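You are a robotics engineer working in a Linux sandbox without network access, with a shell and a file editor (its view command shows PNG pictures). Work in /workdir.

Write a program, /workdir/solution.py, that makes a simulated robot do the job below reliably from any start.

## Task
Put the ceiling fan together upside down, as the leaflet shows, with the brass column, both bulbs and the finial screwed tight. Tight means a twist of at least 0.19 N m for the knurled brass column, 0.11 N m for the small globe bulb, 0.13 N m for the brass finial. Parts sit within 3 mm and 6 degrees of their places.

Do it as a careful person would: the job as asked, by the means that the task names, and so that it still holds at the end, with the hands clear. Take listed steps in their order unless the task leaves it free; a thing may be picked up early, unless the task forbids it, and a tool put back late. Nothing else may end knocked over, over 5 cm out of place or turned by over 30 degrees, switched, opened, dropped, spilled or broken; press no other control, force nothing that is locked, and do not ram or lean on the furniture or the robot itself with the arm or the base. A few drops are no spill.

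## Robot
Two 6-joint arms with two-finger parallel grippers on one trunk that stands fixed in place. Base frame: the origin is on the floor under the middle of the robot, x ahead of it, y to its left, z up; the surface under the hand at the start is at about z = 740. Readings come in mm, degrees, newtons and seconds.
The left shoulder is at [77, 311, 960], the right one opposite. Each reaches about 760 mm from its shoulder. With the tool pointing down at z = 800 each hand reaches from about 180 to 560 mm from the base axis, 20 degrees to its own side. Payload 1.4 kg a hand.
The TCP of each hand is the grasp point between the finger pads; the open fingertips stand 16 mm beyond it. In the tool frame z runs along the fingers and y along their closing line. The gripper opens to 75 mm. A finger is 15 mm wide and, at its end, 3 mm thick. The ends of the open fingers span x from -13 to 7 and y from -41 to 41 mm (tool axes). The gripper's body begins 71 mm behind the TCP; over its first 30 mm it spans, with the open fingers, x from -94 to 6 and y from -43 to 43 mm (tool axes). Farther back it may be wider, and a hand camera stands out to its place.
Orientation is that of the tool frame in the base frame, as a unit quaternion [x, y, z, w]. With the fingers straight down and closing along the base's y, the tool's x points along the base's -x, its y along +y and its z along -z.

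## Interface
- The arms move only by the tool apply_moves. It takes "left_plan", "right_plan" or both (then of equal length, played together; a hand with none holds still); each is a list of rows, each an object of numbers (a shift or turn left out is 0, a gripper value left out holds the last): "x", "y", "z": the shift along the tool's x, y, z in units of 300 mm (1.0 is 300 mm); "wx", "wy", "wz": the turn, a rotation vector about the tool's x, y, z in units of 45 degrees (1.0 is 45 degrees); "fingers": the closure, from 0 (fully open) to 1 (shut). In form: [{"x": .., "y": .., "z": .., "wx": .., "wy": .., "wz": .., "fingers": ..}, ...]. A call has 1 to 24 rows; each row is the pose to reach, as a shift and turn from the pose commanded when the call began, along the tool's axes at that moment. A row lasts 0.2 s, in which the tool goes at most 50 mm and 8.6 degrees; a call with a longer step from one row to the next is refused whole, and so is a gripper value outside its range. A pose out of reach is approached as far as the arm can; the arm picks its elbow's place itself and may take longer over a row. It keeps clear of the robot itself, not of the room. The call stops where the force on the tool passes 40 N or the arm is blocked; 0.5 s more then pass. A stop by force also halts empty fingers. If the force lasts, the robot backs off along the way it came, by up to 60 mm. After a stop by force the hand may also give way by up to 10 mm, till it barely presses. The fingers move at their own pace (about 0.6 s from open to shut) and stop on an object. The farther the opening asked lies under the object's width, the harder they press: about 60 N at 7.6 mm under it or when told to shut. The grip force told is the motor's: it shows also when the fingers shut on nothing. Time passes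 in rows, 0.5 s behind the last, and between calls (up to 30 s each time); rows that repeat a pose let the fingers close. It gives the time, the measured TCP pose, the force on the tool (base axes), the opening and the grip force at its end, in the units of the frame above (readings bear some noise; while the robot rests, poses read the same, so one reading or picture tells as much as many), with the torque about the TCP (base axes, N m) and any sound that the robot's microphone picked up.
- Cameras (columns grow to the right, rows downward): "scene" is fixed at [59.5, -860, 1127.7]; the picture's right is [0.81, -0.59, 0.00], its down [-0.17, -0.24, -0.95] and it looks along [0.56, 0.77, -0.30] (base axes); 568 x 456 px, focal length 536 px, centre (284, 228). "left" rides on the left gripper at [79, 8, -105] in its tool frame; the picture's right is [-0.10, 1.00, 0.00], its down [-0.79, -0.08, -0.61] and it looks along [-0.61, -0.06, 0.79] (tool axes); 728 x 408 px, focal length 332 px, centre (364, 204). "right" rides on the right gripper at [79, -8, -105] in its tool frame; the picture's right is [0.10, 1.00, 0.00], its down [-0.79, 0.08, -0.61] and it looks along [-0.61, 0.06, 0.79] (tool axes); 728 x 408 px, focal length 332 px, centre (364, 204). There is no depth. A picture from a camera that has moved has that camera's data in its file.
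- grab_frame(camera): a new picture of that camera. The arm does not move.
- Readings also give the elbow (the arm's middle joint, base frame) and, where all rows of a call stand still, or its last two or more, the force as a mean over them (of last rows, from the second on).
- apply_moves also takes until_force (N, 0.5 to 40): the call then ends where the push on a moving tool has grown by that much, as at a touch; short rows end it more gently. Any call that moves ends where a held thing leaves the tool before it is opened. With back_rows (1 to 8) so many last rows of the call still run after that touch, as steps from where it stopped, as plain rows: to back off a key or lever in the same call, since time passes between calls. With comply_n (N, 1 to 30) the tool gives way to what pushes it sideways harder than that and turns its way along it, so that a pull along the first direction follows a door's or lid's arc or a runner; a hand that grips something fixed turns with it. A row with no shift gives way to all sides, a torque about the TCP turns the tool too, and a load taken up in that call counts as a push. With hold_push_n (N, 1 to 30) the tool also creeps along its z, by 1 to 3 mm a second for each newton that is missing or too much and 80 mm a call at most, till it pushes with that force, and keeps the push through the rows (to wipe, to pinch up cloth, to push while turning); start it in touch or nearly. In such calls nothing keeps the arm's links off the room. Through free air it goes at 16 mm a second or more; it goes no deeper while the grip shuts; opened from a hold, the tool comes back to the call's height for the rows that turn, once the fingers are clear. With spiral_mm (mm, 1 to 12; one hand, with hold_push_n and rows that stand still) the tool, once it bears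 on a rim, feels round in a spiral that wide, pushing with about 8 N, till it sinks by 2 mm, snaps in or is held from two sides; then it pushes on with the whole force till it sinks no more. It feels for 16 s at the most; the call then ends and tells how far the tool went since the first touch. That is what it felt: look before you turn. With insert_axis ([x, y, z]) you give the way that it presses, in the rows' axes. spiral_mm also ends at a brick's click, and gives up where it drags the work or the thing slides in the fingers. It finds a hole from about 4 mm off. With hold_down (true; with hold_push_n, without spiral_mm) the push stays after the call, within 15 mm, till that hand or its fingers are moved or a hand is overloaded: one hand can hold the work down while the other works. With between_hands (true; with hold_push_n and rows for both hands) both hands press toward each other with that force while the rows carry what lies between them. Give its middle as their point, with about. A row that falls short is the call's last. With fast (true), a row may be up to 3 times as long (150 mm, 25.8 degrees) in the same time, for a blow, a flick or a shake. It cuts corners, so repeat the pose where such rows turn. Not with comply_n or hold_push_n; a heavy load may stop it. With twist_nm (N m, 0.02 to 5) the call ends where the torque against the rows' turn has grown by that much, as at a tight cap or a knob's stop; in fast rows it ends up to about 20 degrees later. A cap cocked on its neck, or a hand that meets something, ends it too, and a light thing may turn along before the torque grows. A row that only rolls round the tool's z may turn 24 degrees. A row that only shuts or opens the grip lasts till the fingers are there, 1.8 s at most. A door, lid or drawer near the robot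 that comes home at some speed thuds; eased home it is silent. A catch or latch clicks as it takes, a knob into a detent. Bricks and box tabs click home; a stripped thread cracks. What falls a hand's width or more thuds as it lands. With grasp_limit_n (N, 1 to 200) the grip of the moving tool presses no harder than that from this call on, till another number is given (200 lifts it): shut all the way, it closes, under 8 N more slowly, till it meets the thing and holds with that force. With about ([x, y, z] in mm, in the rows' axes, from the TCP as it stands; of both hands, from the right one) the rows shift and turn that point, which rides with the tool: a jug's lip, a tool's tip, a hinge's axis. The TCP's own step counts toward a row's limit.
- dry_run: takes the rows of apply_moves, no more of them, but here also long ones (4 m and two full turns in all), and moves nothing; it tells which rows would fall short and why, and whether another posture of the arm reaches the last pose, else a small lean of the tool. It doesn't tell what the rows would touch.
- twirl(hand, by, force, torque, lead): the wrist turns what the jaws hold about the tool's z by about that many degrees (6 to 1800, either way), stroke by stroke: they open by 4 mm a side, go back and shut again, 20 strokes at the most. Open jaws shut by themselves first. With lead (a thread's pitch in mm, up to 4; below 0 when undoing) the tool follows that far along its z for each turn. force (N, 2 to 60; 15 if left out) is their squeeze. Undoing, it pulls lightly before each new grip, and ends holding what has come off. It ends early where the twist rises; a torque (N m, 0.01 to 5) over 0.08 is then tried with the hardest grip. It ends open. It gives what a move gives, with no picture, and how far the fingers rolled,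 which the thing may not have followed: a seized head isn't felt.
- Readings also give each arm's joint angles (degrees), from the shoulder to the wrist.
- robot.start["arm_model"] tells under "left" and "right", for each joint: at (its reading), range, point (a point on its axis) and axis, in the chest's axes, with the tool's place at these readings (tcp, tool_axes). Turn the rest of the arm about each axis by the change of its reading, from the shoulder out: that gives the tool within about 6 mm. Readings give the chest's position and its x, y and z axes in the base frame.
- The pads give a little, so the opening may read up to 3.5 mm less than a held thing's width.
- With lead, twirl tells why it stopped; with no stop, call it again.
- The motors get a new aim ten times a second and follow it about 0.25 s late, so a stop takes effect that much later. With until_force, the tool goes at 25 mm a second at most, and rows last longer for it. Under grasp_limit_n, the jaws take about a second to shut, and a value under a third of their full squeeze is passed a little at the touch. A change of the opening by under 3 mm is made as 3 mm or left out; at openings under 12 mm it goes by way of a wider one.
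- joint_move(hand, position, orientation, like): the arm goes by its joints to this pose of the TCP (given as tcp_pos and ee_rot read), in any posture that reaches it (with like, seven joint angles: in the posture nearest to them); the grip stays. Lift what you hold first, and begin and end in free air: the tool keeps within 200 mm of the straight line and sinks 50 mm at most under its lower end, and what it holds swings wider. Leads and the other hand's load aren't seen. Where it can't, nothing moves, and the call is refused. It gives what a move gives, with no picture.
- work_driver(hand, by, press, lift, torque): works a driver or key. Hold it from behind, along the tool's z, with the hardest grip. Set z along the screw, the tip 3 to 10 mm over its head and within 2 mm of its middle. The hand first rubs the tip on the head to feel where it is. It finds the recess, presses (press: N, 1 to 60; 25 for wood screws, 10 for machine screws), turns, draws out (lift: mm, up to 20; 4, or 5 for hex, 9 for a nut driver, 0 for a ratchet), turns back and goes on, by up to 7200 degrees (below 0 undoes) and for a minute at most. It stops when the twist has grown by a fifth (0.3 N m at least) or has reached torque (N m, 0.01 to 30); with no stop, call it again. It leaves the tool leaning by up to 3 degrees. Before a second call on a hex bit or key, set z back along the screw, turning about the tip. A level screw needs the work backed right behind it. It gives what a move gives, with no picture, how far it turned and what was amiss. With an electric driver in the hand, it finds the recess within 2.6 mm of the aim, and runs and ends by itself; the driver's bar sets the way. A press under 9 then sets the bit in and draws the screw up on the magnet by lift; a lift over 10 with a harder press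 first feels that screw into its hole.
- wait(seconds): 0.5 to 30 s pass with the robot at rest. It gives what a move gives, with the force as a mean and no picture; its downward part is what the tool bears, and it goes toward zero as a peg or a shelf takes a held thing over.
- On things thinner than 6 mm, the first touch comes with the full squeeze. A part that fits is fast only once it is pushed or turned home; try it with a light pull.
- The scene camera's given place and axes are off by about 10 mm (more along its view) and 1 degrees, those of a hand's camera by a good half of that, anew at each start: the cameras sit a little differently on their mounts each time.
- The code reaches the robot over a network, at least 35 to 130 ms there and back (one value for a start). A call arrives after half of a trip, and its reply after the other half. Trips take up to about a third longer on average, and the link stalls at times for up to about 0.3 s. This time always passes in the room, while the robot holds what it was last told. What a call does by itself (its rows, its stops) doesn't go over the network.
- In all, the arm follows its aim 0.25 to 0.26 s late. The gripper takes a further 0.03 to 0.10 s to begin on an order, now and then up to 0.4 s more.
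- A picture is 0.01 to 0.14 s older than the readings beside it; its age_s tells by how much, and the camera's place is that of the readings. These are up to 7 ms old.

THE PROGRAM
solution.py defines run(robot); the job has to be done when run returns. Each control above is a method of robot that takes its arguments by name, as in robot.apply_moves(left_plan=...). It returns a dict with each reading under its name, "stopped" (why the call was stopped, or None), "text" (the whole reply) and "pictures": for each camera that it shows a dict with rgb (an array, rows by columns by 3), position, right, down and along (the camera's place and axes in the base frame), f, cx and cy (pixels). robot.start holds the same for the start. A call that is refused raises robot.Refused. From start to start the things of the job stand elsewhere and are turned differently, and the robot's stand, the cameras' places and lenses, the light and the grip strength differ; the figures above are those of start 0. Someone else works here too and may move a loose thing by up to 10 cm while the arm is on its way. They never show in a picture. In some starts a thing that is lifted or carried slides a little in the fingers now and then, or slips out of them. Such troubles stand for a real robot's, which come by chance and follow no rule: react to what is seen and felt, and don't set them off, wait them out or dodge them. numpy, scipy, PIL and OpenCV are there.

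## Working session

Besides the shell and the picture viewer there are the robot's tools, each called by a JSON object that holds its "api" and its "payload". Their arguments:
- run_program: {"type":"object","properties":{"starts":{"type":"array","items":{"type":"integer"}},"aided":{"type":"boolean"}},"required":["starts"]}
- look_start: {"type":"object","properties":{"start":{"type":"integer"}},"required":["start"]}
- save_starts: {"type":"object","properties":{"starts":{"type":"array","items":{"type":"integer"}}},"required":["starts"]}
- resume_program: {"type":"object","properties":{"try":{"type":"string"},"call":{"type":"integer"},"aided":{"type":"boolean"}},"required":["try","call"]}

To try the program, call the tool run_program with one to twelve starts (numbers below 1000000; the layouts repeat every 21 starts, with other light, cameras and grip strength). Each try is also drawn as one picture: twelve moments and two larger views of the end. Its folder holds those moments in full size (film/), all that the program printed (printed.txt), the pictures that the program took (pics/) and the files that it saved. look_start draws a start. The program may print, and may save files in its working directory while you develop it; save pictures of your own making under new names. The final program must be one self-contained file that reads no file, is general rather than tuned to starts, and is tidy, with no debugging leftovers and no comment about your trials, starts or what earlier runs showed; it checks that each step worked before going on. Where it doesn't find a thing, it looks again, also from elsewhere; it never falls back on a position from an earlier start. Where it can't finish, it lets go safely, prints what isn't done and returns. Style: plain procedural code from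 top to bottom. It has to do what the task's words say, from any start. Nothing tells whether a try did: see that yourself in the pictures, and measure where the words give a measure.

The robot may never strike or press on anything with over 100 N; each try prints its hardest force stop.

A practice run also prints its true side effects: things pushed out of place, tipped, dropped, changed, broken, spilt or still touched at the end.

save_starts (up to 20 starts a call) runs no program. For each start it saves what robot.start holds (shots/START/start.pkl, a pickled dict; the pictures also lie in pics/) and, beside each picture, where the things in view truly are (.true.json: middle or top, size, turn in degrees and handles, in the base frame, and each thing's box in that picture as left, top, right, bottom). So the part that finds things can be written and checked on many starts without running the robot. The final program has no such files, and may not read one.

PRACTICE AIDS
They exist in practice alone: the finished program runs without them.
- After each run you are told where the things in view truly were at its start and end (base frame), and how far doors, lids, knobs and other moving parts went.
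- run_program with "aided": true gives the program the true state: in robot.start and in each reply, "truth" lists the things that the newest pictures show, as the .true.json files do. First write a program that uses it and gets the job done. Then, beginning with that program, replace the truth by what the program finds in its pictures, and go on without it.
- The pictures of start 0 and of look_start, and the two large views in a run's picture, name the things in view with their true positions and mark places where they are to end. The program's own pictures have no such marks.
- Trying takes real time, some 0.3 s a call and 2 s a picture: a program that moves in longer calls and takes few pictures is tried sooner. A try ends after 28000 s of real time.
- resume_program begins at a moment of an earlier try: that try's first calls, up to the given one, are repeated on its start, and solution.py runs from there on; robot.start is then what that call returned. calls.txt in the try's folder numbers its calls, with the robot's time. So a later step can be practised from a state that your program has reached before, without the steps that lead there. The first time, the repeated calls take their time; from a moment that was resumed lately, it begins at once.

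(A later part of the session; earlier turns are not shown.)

{"api": "run_program", "payload": {"starts": [126,127,129,130,131,132,135,138,139,141,143,146], "aided": true}}

```text
start 126: the program ran to its end; ended at 1819 s after 1095 calls; force stops 0; side effects: none; picture: runs/021_start126/film.png
truly, at the start (base frame, mm): ceiling fan motor middle [565.0, 0.0, 835.0], turned -90.0 degrees; fan paddle middle [498.0, 521.0, 754.0], turned -35.0 degrees; fan paddle middle [507.0, 325.0, 764.0], turned 0.0 degrees; fan paddle middle [507.0, -325.0, 764.0], turned 0.0 degrees; fan paddle middle [507.0, -450.0, 764.0], turned 0.0 degrees; hub cover middle [565.0, 185.0, 766.0], turned -90.0 degrees; lamp pan middle [740.0, 390.0, 762.0], turned -90.0 degrees; amber lamp shade middle [763.0, -429.0, 801.0], turned -96.0 degrees; thick black washer middle [336.0, 172.0, 752.0], turned 125.0 degrees; knurled brass column middle [395.0, 45.0, 799.0], turned -90.0 degrees; small globe bulb middle [469.0, -172.0, 761.0], turned -84.0 degrees; small globe bulb middle [719.0, -62.0, 761.0], turned -24.0 degrees; brass finial middle [355.0, -89.0, 761.0], turned -170.0 degrees; tan felt board middle [585.0, 0.0, 756.0], turned -90.0 degrees
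truly, at the end (base frame, mm): ceiling fan motor middle [486.0, -13.0, 835.0], turned 6.0 degrees; fan paddle middle [376.0, -148.0, 828.0], turned -129.0 degrees; fan paddle middle [351.0, 97.0, 828.0], turned 141.0 degrees; fan paddle middle [595.0, 122.0, 828.0], turned 51.0 degrees; fan paddle middle [620.0, -122.0, 828.0], turned -39.0 degrees; hub cover middle [485.0, -13.0, 867.0], turned -59.0 degrees; lamp pan middle [486.0, -13.0, 897.0], turned -85.0 degrees; amber lamp shade middle [486.0, -12.0, 939.0], turned -62.0 degrees; thick black washer middle [486.0, -13.0, 995.0], turned 0.0 degrees; brass finial middle [486.0, -13.0, 1014.0], turned 166.0 degrees
The column is tight, at about 0.33 N m.
The bulb 1 is tight, at about 0.32 N m.
The bulb 2 is tight, at about 0.59 N m.
Trying again at 1448 s, as the shade won't go down.
The finial is tight, at about 0.23 N m.

start 127: the program ran to its end; ended at 1710 s after 1017 calls; force stops 0; side effects: none; picture: runs/021_start127/film.png
truly, at the start (base frame, mm): ceiling fan motor middle [563.0, -44.0, 835.0], turned -90.0 degrees; fan paddle middle [507.0, 407.0, 764.0], turned 0.0 degrees; fan paddle middle [506.0, 282.0, 764.0], turned 0.0 degrees; fan paddle middle [504.0, -368.0, 764.0], turned 0.0 degrees; fan paddle middle [503.0, -493.0, 764.0], turned 0.0 degrees; hub cover middle [564.0, 141.0, 766.0], turned -90.0 degrees; lamp pan middle [740.0, 346.0, 762.0], turned -90.0 degrees; amber lamp shade middle [737.0, -434.0, 801.0], turned -90.0 degrees; thick black washer middle [419.0, -101.0, 753.0], turned -64.0 degrees; knurled brass column middle [393.0, 2.0, 799.0], turned -90.0 degrees; small globe bulb middle [433.0, -262.0, 761.0], turned 77.0 degrees; small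 globe bulb middle [659.0, -174.0, 761.0], turned 89.0 degrees; brass finial middle [431.0, -178.0, 761.0], turned 91.0 degrees
truly, at the end (base frame, mm): ceiling fan motor middle [479.0, -5.0, 835.0], turned 6.0 degrees; fan paddle middle [369.0, -139.0, 828.0], turned -129.0 degrees; fan paddle middle [344.0, 105.0, 828.0], turned 141.0 degrees; fan paddle middle [588.0, 130.0, 828.0], turned 51.0 degrees; fan paddle middle [614.0, -114.0, 828.0], turned -39.0 degrees; hub cover middle [478.0, -5.0, 867.0], turned -155.0 degrees; lamp pan middle [479.0, -5.0, 897.0], turned -85.0 degrees; amber lamp shade middle [479.0, -4.0, 939.0], turned -35.0 degrees; thick black washer middle [479.0, -5.0, 995.0], turned -4.0 degrees; brass finial middle [479.0, -5.0, 1014.0], turned -151.0 degrees
The column is tight, at about 0.39 N m.
The bulb 1 is tight, at about 0.54 N m.
The bulb 2 is tight, at about 0.54 N m.
The finial is tight, at about 0.26 N m.

start 129: the program ran to its end; ended at 1788 s after 1022 calls; force stops 0; side effects: none; picture: runs/021_start129/film.png
truly, at the start (base frame, mm): ceiling fan motor middle [543.0, -52.0, 835.0], turned 18.0 degrees; fan paddle middle [504.0, 404.0, 764.0], turned 1.0 degrees; fan paddle middle [506.0, 279.0, 764.0], turned 1.0 degrees; fan paddle middle [516.0, -370.0, 764.0], turned 1.0 degrees; fan paddle middle [518.0, -495.0, 764.0], turned 1.0 degrees; hub cover middle [566.0, 140.0, 766.0], turned -89.0 degrees; lamp pan middle [738.0, 348.0, 762.0], turned -89.0 degrees; amber lamp shade middle [750.0, -432.0, 801.0], turned -89.0 degrees; thick black washer middle [361.0, -54.0, 753.0], turned -76.0 degrees; knurled brass column middle [398.0, -2.0, 799.0], turned -89.0 degrees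; small globe bulb middle [434.0, -298.0, 761.0], turned -174.0 degrees; small globe bulb middle [642.0, -210.0, 761.0], turned 103.0 degrees; brass finial middle [521.0, -272.0, 761.0], turned -167.0 degrees; tan felt board middle [589.0, -44.0, 756.0], turned -89.0 degrees
truly, at the end (base frame, mm): ceiling fan motor middle [484.0, -5.0, 835.0], turned -174.0 degrees; fan paddle middle [375.0, -140.0, 828.0], turned -129.0 degrees; fan paddle middle [349.0, 105.0, 828.0], turned 141.0 degrees; fan paddle middle [593.0, 130.0, 828.0], turned 51.0 degrees; fan paddle middle [619.0, -114.0, 828.0], turned -39.0 degrees; hub cover middle [485.0, -5.0, 867.0], turned -38.0 degrees; lamp pan middle [484.0, -5.0, 897.0], turned -85.0 degrees; amber lamp shade middle [484.0, -5.0, 939.0], turned -59.0 degrees
Trying again at 610 s, as the cover lies otherwise than it seemed.
Trying again at 695 s, as the left arm was stopped: stopped in row 6 (left hand): the held thing left the tool; the commanded pose is now the measured one.
The column is tight, at about 0.49 N m.
The bulb 1 is tight, at about 0.30 N m.
The bulb 2 is tight, at about 0.53 N m.
Trying again at 1398 s, as the shade won't go down.
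The finial is tight, at about 0.28 N m.

start 130: the program ran to its end; ended at 1652 s after 1002 calls; force stops 0; side effects: none; picture: runs/021_start130/film.png
truly, at the start (base frame, mm): ceiling fan motor middle [565.0, -50.0, 835.0], turned -90.0 degrees; fan paddle middle [533.0, 498.0, 753.0], turned -7.0 degrees; fan paddle middle [507.0, 275.0, 764.0], turned 0.0 degrees; fan paddle middle [507.0, -375.0, 764.0], turned 0.0 degrees; fan paddle middle [506.0, -500.0, 764.0], turned 0.0 degrees; hub cover middle [565.0, 135.0, 766.0], turned -90.0 degrees; lamp pan middle [740.0, 340.0, 762.0], turned -90.0 degrees; amber lamp shade middle [743.0, -467.0, 801.0], turned -99.0 degrees; thick black washer middle [429.0, 64.0, 753.0], turned -18.0 degrees; knurled brass column middle [395.0, -5.0, 799.0], turned -90.0 degrees; small globe bulb middle [440.0, -208.0, 761.0], turned 126.0 degrees; small globe bulb middle [786.0, -272.0, 761.0], turned 21.0 degrees; brass finial middle [358.0, -269.0, 761.0], turned -129.0 degrees
truly, at the end (base frame, mm): ceiling fan motor middle [498.0, -2.0, 835.0], turned 6.0 degrees; fan paddle middle [387.0, -136.0, 828.0], turned -129.0 degrees; fan paddle middle [363.0, 108.0, 828.0], turned 141.0 degrees; fan paddle middle [607.0, 132.0, 828.0], turned 51.0 degrees; fan paddle middle [632.0, -112.0, 828.0], turned -39.0 degrees; hub cover middle [497.0, -2.0, 867.0], turned 26.0 degrees; lamp pan middle [498.0, -2.0, 897.0], turned -85.0 degrees; amber lamp shade middle [498.0, -2.0, 939.0], turned -49.0 degrees; thick black washer middle [497.0, -2.0, 995.0], turned -59.0 degrees; brass finial middle [498.0, -2.0, 1014.0], turned 137.0 degrees
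The column is tight, at about 0.31 N m.
The bulb 1 is tight, at about 0.44 N m.
The bulb 2 is tight, at about 0.48 N m.
The finial is tight, at about 0.24 N m.

start 131: the program ran to its end; ended at 2000 s after 1167 calls; force stops 0; side effects: none; picture: runs/021_start131/film.png
truly, at the start (base frame, mm): ceiling fan motor middle [563.0, -46.0, 835.0], turned -89.0 degrees; fan paddle middle [500.0, 403.0, 764.0], turned 1.0 degrees; fan paddle middle [502.0, 278.0, 764.0], turned 1.0 degrees; fan paddle middle [509.0, -372.0, 764.0], turned 1.0 degrees; fan paddle middle [510.0, -497.0, 764.0], turned 1.0 degrees; hub cover middle [561.0, 139.0, 766.0], turned -89.0 degrees; lamp pan middle [734.0, 346.0, 762.0], turned -89.0 degrees; amber lamp shade middle [771.0, -322.0, 801.0], turned -91.0 degrees; thick black washer middle [354.0, 65.0, 753.0], turned -67.0 degrees; knurled brass column middle [393.0, -3.0, 799.0], turned -89.0 degrees; small globe bulb middle [351.0, -276.0, 760.0], turned 143.0 degrees; small globe bulb middle [643.0, -270.0, 761.0], turned 136.0 degrees; brass finial middle [483.0, -261.0, 761.0], turned -113.0 degrees
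truly, at the end (base frame, mm): ceiling fan motor middle [479.0, 1.0, 835.0], turned 6.0 degrees; fan paddle middle [369.0, -134.0, 828.0], turned -129.0 degrees; fan paddle middle [344.0, 111.0, 828.0], turned 141.0 degrees; fan paddle middle [588.0, 136.0, 828.0], turned 51.0 degrees; fan paddle middle [614.0, -108.0, 828.0], turned -39.0 degrees; hub cover middle [478.0, 1.0, 867.0], turned -76.0 degrees; lamp pan middle [479.0, 1.0, 897.0], turned -84.0 degrees; amber lamp shade middle [479.0, 1.0, 939.0], turned -48.0 degrees; thick black washer middle [478.0, 1.0, 995.0], turned -51.0 degrees; brass finial middle [479.0, 1.0, 1014.0], turned -154.0 degrees
Trying again at 676 s, as the left arm was stopped: it fell short of its aim.
The column is tight, at about 0.32 N m.
The bulb 1 is tight, at about 0.43 N m.
The bulb 2 is tight, at about 0.45 N m.
Trying again at 1605 s, as the shade won't go down.
The finial is tight, at about 0.25 N m.

start 132: the program ran to its end; ended at 1575 s after 946 calls; force stops 0; side effects: none; picture: runs/021_start132/film.png
truly, at the start (base frame, mm): ceiling fan motor middle [515.0, 0.0, 835.0], turned -90.0 degrees; fan paddle middle [457.0, 450.0, 764.0], turned 0.0 degrees; fan paddle middle [457.0, 325.0, 764.0], turned 0.0 degrees; fan paddle middle [457.0, -325.0, 764.0], turned 0.0 degrees; fan paddle middle [457.0, -450.0, 764.0], turned 0.0 degrees; hub cover middle [447.0, 181.0, 766.0], turned -175.0 degrees; lamp pan middle [690.0, 390.0, 762.0], turned -90.0 degrees; amber lamp shade middle [710.0, -329.0, 801.0], turned 151.0 degrees; thick black washer middle [324.0, -42.0, 753.0], turned 32.0 degrees; knurled brass column middle [345.0, 45.0, 799.0], turned -90.0 degrees; small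 globe bulb middle [446.0, -198.0, 761.0], turned 172.0 degrees; small globe bulb middle [539.0, -171.0, 761.0], turned -129.0 degrees; brass finial middle [328.0, -188.0, 761.0], turned -110.0 degrees
truly, at the end (base frame, mm): ceiling fan motor middle [478.0, -2.0, 835.0], turned 5.0 degrees; fan paddle middle [366.0, -135.0, 828.0], turned -130.0 degrees; fan paddle middle [344.0, 109.0, 828.0], turned 140.0 degrees; fan paddle middle [589.0, 131.0, 828.0], turned 50.0 degrees; fan paddle middle [611.0, -113.0, 828.0], turned -40.0 degrees; hub cover middle [478.0, -2.0, 867.0], turned -180.0 degrees; lamp pan middle [478.0, -2.0, 897.0], turned -85.0 degrees; amber lamp shade middle [478.0, -2.0, 939.0], turned -170.0 degrees; thick black washer middle [477.0, -2.0, 995.0], turned 35.0 degrees; brass finial middle [478.0, -2.0, 1014.0], turned 78.0 degrees
The column is tight, at about 0.31 N m.
The bulb 1 is tight, at about 0.28 N m.
The bulb 2 is tight, at about 0.43 N m.
The finial is tight, at about 0.25 N m.

start 135: the program ran to its end; ended at 1792 s after 1035 calls; force stops 0; side effects: none; picture: runs/021_start135/film.png
truly, at the start (base frame, mm): ceiling fan motor middle [565.0, -50.0, 835.0], turned -90.0 degrees; fan paddle middle [507.0, 400.0, 764.0], turned 0.0 degrees; fan paddle middle [507.0, 275.0, 764.0], turned 0.0 degrees; fan paddle middle [507.0, -375.0, 764.0], turned 0.0 degrees; fan paddle middle [506.0, -500.0, 764.0], turned 0.0 degrees; hub cover middle [565.0, 135.0, 766.0], turned -90.0 degrees; lamp pan middle [740.0, 340.0, 762.0], turned -90.0 degrees; amber lamp shade middle [740.0, -440.0, 801.0], turned -90.0 degrees; thick black washer middle [343.0, -78.0, 753.0], turned -99.0 degrees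; knurled brass column middle [395.0, -5.0, 799.0], turned -90.0 degrees; small globe bulb middle [426.0, -131.0, 761.0], turned 128.0 degrees; small globe bulb middle [680.0, -239.0, 761.0], turned -166.0 degrees; brass finial middle [363.0, -205.0, 761.0], turned 51.0 degrees
truly, at the end (base frame, mm): ceiling fan motor middle [479.0, 5.0, 835.0], turned 5.0 degrees; fan paddle middle [367.0, -128.0, 828.0], turned -130.0 degrees; fan paddle middle [346.0, 117.0, 828.0], turned 140.0 degrees; fan paddle middle [591.0, 137.0, 828.0], turned 50.0 degrees; fan paddle middle [612.0, -107.0, 828.0], turned -40.0 degrees; hub cover middle [479.0, 5.0, 867.0], turned -89.0 degrees; lamp pan middle [479.0, 5.0, 897.0], turned -86.0 degrees; amber lamp shade middle [479.0, 4.0, 939.0], turned -36.0 degrees; thick black washer middle [479.0, 4.0, 995.0], turned -86.0 degrees; brass finial middle [479.0, 5.0, 1014.0], turned 146.0 degrees
Trying again at 219 s, as the right arm was stopped: stopped in row 7 (right hand): the held thing left the tool; the commanded pose is now the measured one.
The column is tight, at about 0.35 N m.
The bulb 1 is tight, at about 0.45 N m.
The bulb 2 is tight, at about 0.60 N m.
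The finial is tight, at about 0.31 N m.

start 138: the program ran to its end; ended at 1602 s after 973 calls; force stops 0; side effects: none; picture: runs/021_start138/film.png
truly, at the start (base frame, mm): ceiling fan motor middle [515.0, 1.0, 835.0], turned -89.0 degrees; fan paddle middle [450.0, 450.0, 764.0], turned 1.0 degrees; fan paddle middle [452.0, 325.0, 764.0], turned 1.0 degrees; fan paddle middle [462.0, -325.0, 764.0], turned 1.0 degrees; fan paddle middle [464.0, -450.0, 764.0], turned 1.0 degrees; hub cover middle [512.0, 186.0, 766.0], turned -89.0 degrees; lamp pan middle [684.0, 394.0, 762.0], turned -89.0 degrees; amber lamp shade middle [696.0, -386.0, 801.0], turned -89.0 degrees; thick black washer middle [332.0, -42.0, 753.0], turned 159.0 degrees; knurled brass column middle [344.0, 43.0, 799.0], turned -89.0 degrees; small globe bulb middle [407.0, -213.0, 761.0], turned -128.0 degrees; small globe bulb middle [540.0, -165.0, 761.0], turned -117.0 degrees; brass finial middle [492.0, -115.0, 761.0], turned -27.0 degrees
truly, at the end (base frame, mm): ceiling fan motor middle [490.0, 4.0, 835.0], turned 8.0 degrees; fan paddle middle [384.0, -134.0, 828.0], turned -127.0 degrees; fan paddle middle [352.0, 109.0, 828.0], turned 143.0 degrees; fan paddle middle [595.0, 142.0, 828.0], turned 53.0 degrees; fan paddle middle [628.0, -101.0, 828.0], turned -37.0 degrees; hub cover middle [489.0, 4.0, 867.0], turned -114.0 degrees; lamp pan middle [490.0, 4.0, 897.0], turned -83.0 degrees; amber lamp shade middle [490.0, 4.0, 939.0], turned -48.0 degrees; thick black washer middle [489.0, 4.0, 995.0], turned 154.0 degrees; brass finial middle [490.0, 4.0, 1014.0], turned -156.0 degrees
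Trying again at 404 s, as the left arm was stopped: stopped in row 7 (left hand): the held thing left the tool; the commanded pose is now the measured one.
The column is tight, at about 0.36 N m.
The bulb 1 is tight, at about 0.44 N m.
The bulb 2 is tight, at about 0.39 N m.
The finial is tight, at about 0.26 N m.

start 139: the program ran to its end; ended at 1712 s after 1026 calls; force stops 0; side effects: none; picture: runs/021_start139/film.png
truly, at the start (base frame, mm): ceiling fan motor middle [565.0, -50.0, 835.0], turned -90.0 degrees; fan paddle middle [507.0, 400.0, 764.0], turned 0.0 degrees; fan paddle middle [507.0, 275.0, 764.0], turned 0.0 degrees; fan paddle middle [507.0, -375.0, 764.0], turned 0.0 degrees; fan paddle middle [506.0, -500.0, 764.0], turned 0.0 degrees; hub cover middle [565.0, 135.0, 766.0], turned -90.0 degrees; lamp pan middle [740.0, 340.0, 762.0], turned -90.0 degrees; amber lamp shade middle [765.0, -377.0, 801.0], turned 65.0 degrees; thick black washer middle [397.0, 56.0, 753.0], turned -140.0 degrees; knurled brass column middle [395.0, -5.0, 799.0], turned -90.0 degrees; small globe bulb middle [518.0, -164.0, 761.0], turned 94.0 degrees; small globe bulb middle [574.0, -203.0, 761.0], turned 93.0 degrees; brass finial middle [448.0, -282.0, 761.0], turned 177.0 degrees
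truly, at the end (base frame, mm): ceiling fan motor middle [482.0, 4.0, 835.0], turned 7.0 degrees; fan paddle middle [374.0, -132.0, 828.0], turned -128.0 degrees; fan paddle middle [345.0, 111.0, 828.0], turned 142.0 degrees; fan paddle middle [589.0, 141.0, 828.0], turned 52.0 degrees; fan paddle middle [618.0, -103.0, 828.0], turned -38.0 degrees; hub cover middle [482.0, 5.0, 867.0], turned -62.0 degrees; lamp pan middle [482.0, 4.0, 897.0], turned -84.0 degrees; amber lamp shade middle [482.0, 4.0, 939.0], turned 106.0 degrees; thick black washer middle [481.0, 4.0, 995.0], turned -22.0 degrees; brass finial middle [482.0, 4.0, 1014.0], turned -157.0 degrees
The column is tight, at about 0.33 N m.
The bulb 1 is tight, at about 0.35 N m.
The bulb 2 is tight, at about 0.53 N m.
Trying again at 1351 s, as the shade won't go down.
The finial is tight, at about 0.25 N m.

start 141: the program ran to its end; ended at 1703 s after 984 calls; force stops 0; side effects: none; picture: runs/021_start141/film.png
truly, at the start (base frame, mm): ceiling fan motor middle [515.0, 0.0, 835.0], turned -90.0 degrees; fan paddle middle [457.0, 450.0, 764.0], turned 0.0 degrees; fan paddle middle [457.0, 325.0, 764.0], turned 0.0 degrees; fan paddle middle [457.0, -325.0, 764.0], turned 0.0 degrees; fan paddle middle [457.0, -450.0, 764.0], turned 0.0 degrees; hub cover middle [515.0, 185.0, 766.0], turned -90.0 degrees; lamp pan middle [690.0, 390.0, 762.0], turned -90.0 degrees; amber lamp shade middle [714.0, -389.0, 801.0], turned 148.0 degrees; thick black washer middle [360.0, -54.0, 753.0], turned -143.0 degrees; knurled brass column middle [345.0, 45.0, 799.0], turned -90.0 degrees; small globe bulb middle [503.0, -250.0, 761.0], turned -54.0 degrees; small globe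 bulb middle [677.0, -194.0, 761.0], turned 22.0 degrees; brass finial middle [341.0, -135.0, 761.0], turned -150.0 degrees
truly, at the end (base frame, mm): ceiling fan motor middle [478.0, 0.0, 835.0], turned 6.0 degrees; fan paddle middle [368.0, -134.0, 828.0], turned -129.0 degrees; fan paddle middle [343.0, 110.0, 828.0], turned 141.0 degrees; fan paddle middle [587.0, 135.0, 828.0], turned 51.0 degrees; fan paddle middle [612.0, -109.0, 828.0], turned -39.0 degrees; hub cover middle [478.0, 0.0, 867.0], turned -117.0 degrees; lamp pan middle [478.0, 0.0, 897.0], turned -85.0 degrees; amber lamp shade middle [478.0, 0.0, 939.0], turned -156.0 degrees; thick black washer middle [477.0, 0.0, 995.0], turned -148.0 degrees; brass finial middle [478.0, 0.0, 1014.0], turned 106.0 degrees
The column is tight, at about 0.32 N m.
The bulb 1 is tight, at about 0.38 N m.
The bulb 2 is tight, at about 0.48 N m.
The finial is tight, at about 0.24 N m.

start 143: the program ran to its end; ended at 1141 s after 654 calls; force stops 0; side effects: none; picture: runs/021_start143/film.png
truly, at the start (base frame, mm): ceiling fan motor middle [515.0, 0.0, 835.0], turned -90.0 degrees; fan paddle middle [457.0, 450.0, 764.0], turned 0.0 degrees; fan paddle middle [457.0, 325.0, 764.0], turned 0.0 degrees; fan paddle middle [457.0, -325.0, 764.0], turned 0.0 degrees; fan paddle middle [457.0, -450.0, 764.0], turned 0.0 degrees; hub cover middle [515.0, 185.0, 766.0], turned -90.0 degrees; lamp pan middle [690.0, 390.0, 762.0], turned -90.0 degrees; amber lamp shade middle [727.0, -340.0, 801.0], turned 19.0 degrees; thick black washer middle [312.0, -26.0, 753.0], turned 169.0 degrees; knurled brass column middle [345.0, 45.0, 799.0], turned -90.0 degrees; small globe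 bulb middle [459.0, -225.0, 761.0], turned 158.0 degrees; small globe bulb middle [667.0, -55.0, 761.0], turned 2.0 degrees; brass finial middle [332.0, -121.0, 761.0], turned 49.0 degrees; tan felt board middle [535.0, 0.0, 756.0], turned -90.0 degrees
truly, at the end (base frame, mm): ceiling fan motor middle [463.0, 8.0, 835.0], turned 8.0 degrees; fan paddle middle [358.0, -130.0, 828.0], turned -127.0 degrees; fan paddle middle [324.0, 113.0, 828.0], turned 143.0 degrees; fan paddle middle [567.0, 147.0, 828.0], turned 53.0 degrees; fan paddle middle [601.0, -96.0, 828.0], turned -37.0 degrees; hub cover middle [462.0, 9.0, 867.0], turned -65.0 degrees; lamp pan middle [463.0, 8.0, 897.0], turned -83.0 degrees; amber lamp shade middle [727.0, -340.0, 801.0], turned 19.0 degrees; thick black washer middle [312.0, -26.0, 753.0], turned 169.0 degrees; knurled brass column middle [463.0, 8.0, 960.0], turned -138.0 degrees; small globe bulb middle [459.0, -225.0, 761.0], turned 158.0 degrees; small globe bulb middle [743.0, -40.0, 761.0], turned -66.0 degrees; brass finial middle [350.0, -388.0, 761.0], turned 73.0 degrees
Trying again at 106 s, as the fingers did not get the bulb 1.
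Trying again at 669 s, as the bulb 1 lies otherwise than it seemed.
The column is tight, at about 0.32 N m.
Trying again at 1082 s, as the bulb 1 is out of reach.
Trying again at 1096 s, as the bulb 1 is out of reach.
Trying again at 1109 s, as the bulb 1 is out of reach.
Trying again at 1122 s, as the bulb 1 is out of reach.
Stopped, as the bulb 1 is out of reach. Not done: bulb 1, bulb 2, shade, washer, finial.

start 146: the program ran to its end; ended at 1650 s after 969 calls; force stops 0; side effects: none; picture: runs/021_start146/film.png
truly, at the start (base frame, mm): ceiling fan motor middle [515.0, -10.0, 835.0], turned -91.0 degrees; fan paddle middle [446.0, 503.0, 754.0], turned -28.0 degrees; fan paddle middle [460.0, 315.0, 764.0], turned -1.0 degrees; fan paddle middle [453.0, -335.0, 764.0], turned -1.0 degrees; fan paddle middle [452.0, -460.0, 764.0], turned -1.0 degrees; hub cover middle [516.0, 175.0, 766.0], turned -91.0 degrees; lamp pan middle [693.0, 378.0, 762.0], turned -91.0 degrees; amber lamp shade middle [714.0, -436.0, 801.0], turned 10.0 degrees; thick black washer middle [294.0, 115.0, 753.0], turned -15.0 degrees; knurled brass column middle [345.0, 36.0, 799.0], turned -91.0 degrees; small globe bulb middle [412.0, -221.0, 761.0], turned -154.0 degrees; small globe bulb middle [588.0, -238.0, 761.0], turned -143.0 degrees; brass finial middle [328.0, -235.0, 761.0], turned -82.0 degrees; tan felt board middle [535.0, -11.0, 756.0], turned -91.0 degrees
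truly, at the end (base frame, mm): ceiling fan motor middle [472.0, 3.0, 835.0], turned 7.0 degrees; fan paddle middle [365.0, -134.0, 828.0], turned -128.0 degrees; fan paddle middle [336.0, 110.0, 828.0], turned 142.0 degrees; fan paddle middle [579.0, 140.0, 828.0], turned 52.0 degrees; fan paddle middle [609.0, -104.0, 828.0], turned -38.0 degrees; hub cover middle [472.0, 2.0, 867.0], turned -97.0 degrees; lamp pan middle [472.0, 3.0, 897.0], turned -84.0 degrees; amber lamp shade middle [472.0, 3.0, 939.0], turned 66.0 degrees; thick black washer middle [473.0, 3.0, 995.0], turned -39.0 degrees; brass finial middle [472.0, 3.0, 1014.0], turned 72.0 degrees
Trying again at 758 s, as the left arm was stopped: stopped in row 8 (left hand): the held thing left the tool; the commanded pose is now the measured one.
The column is tight, at about 0.33 N m.
The bulb 1 is tight, at about 0.43 N m.
The bulb 2 is tight, at about 0.42 N m.
Trying again at 1353 s, as the left arm was stopped: stopped in row 5 (left hand): the held thing left the tool; the commanded pose is now the measured one.
Trying again at 1421 s, as the finial lies otherwise than it seemed.
The finial is tight, at about 0.24 N m.
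```

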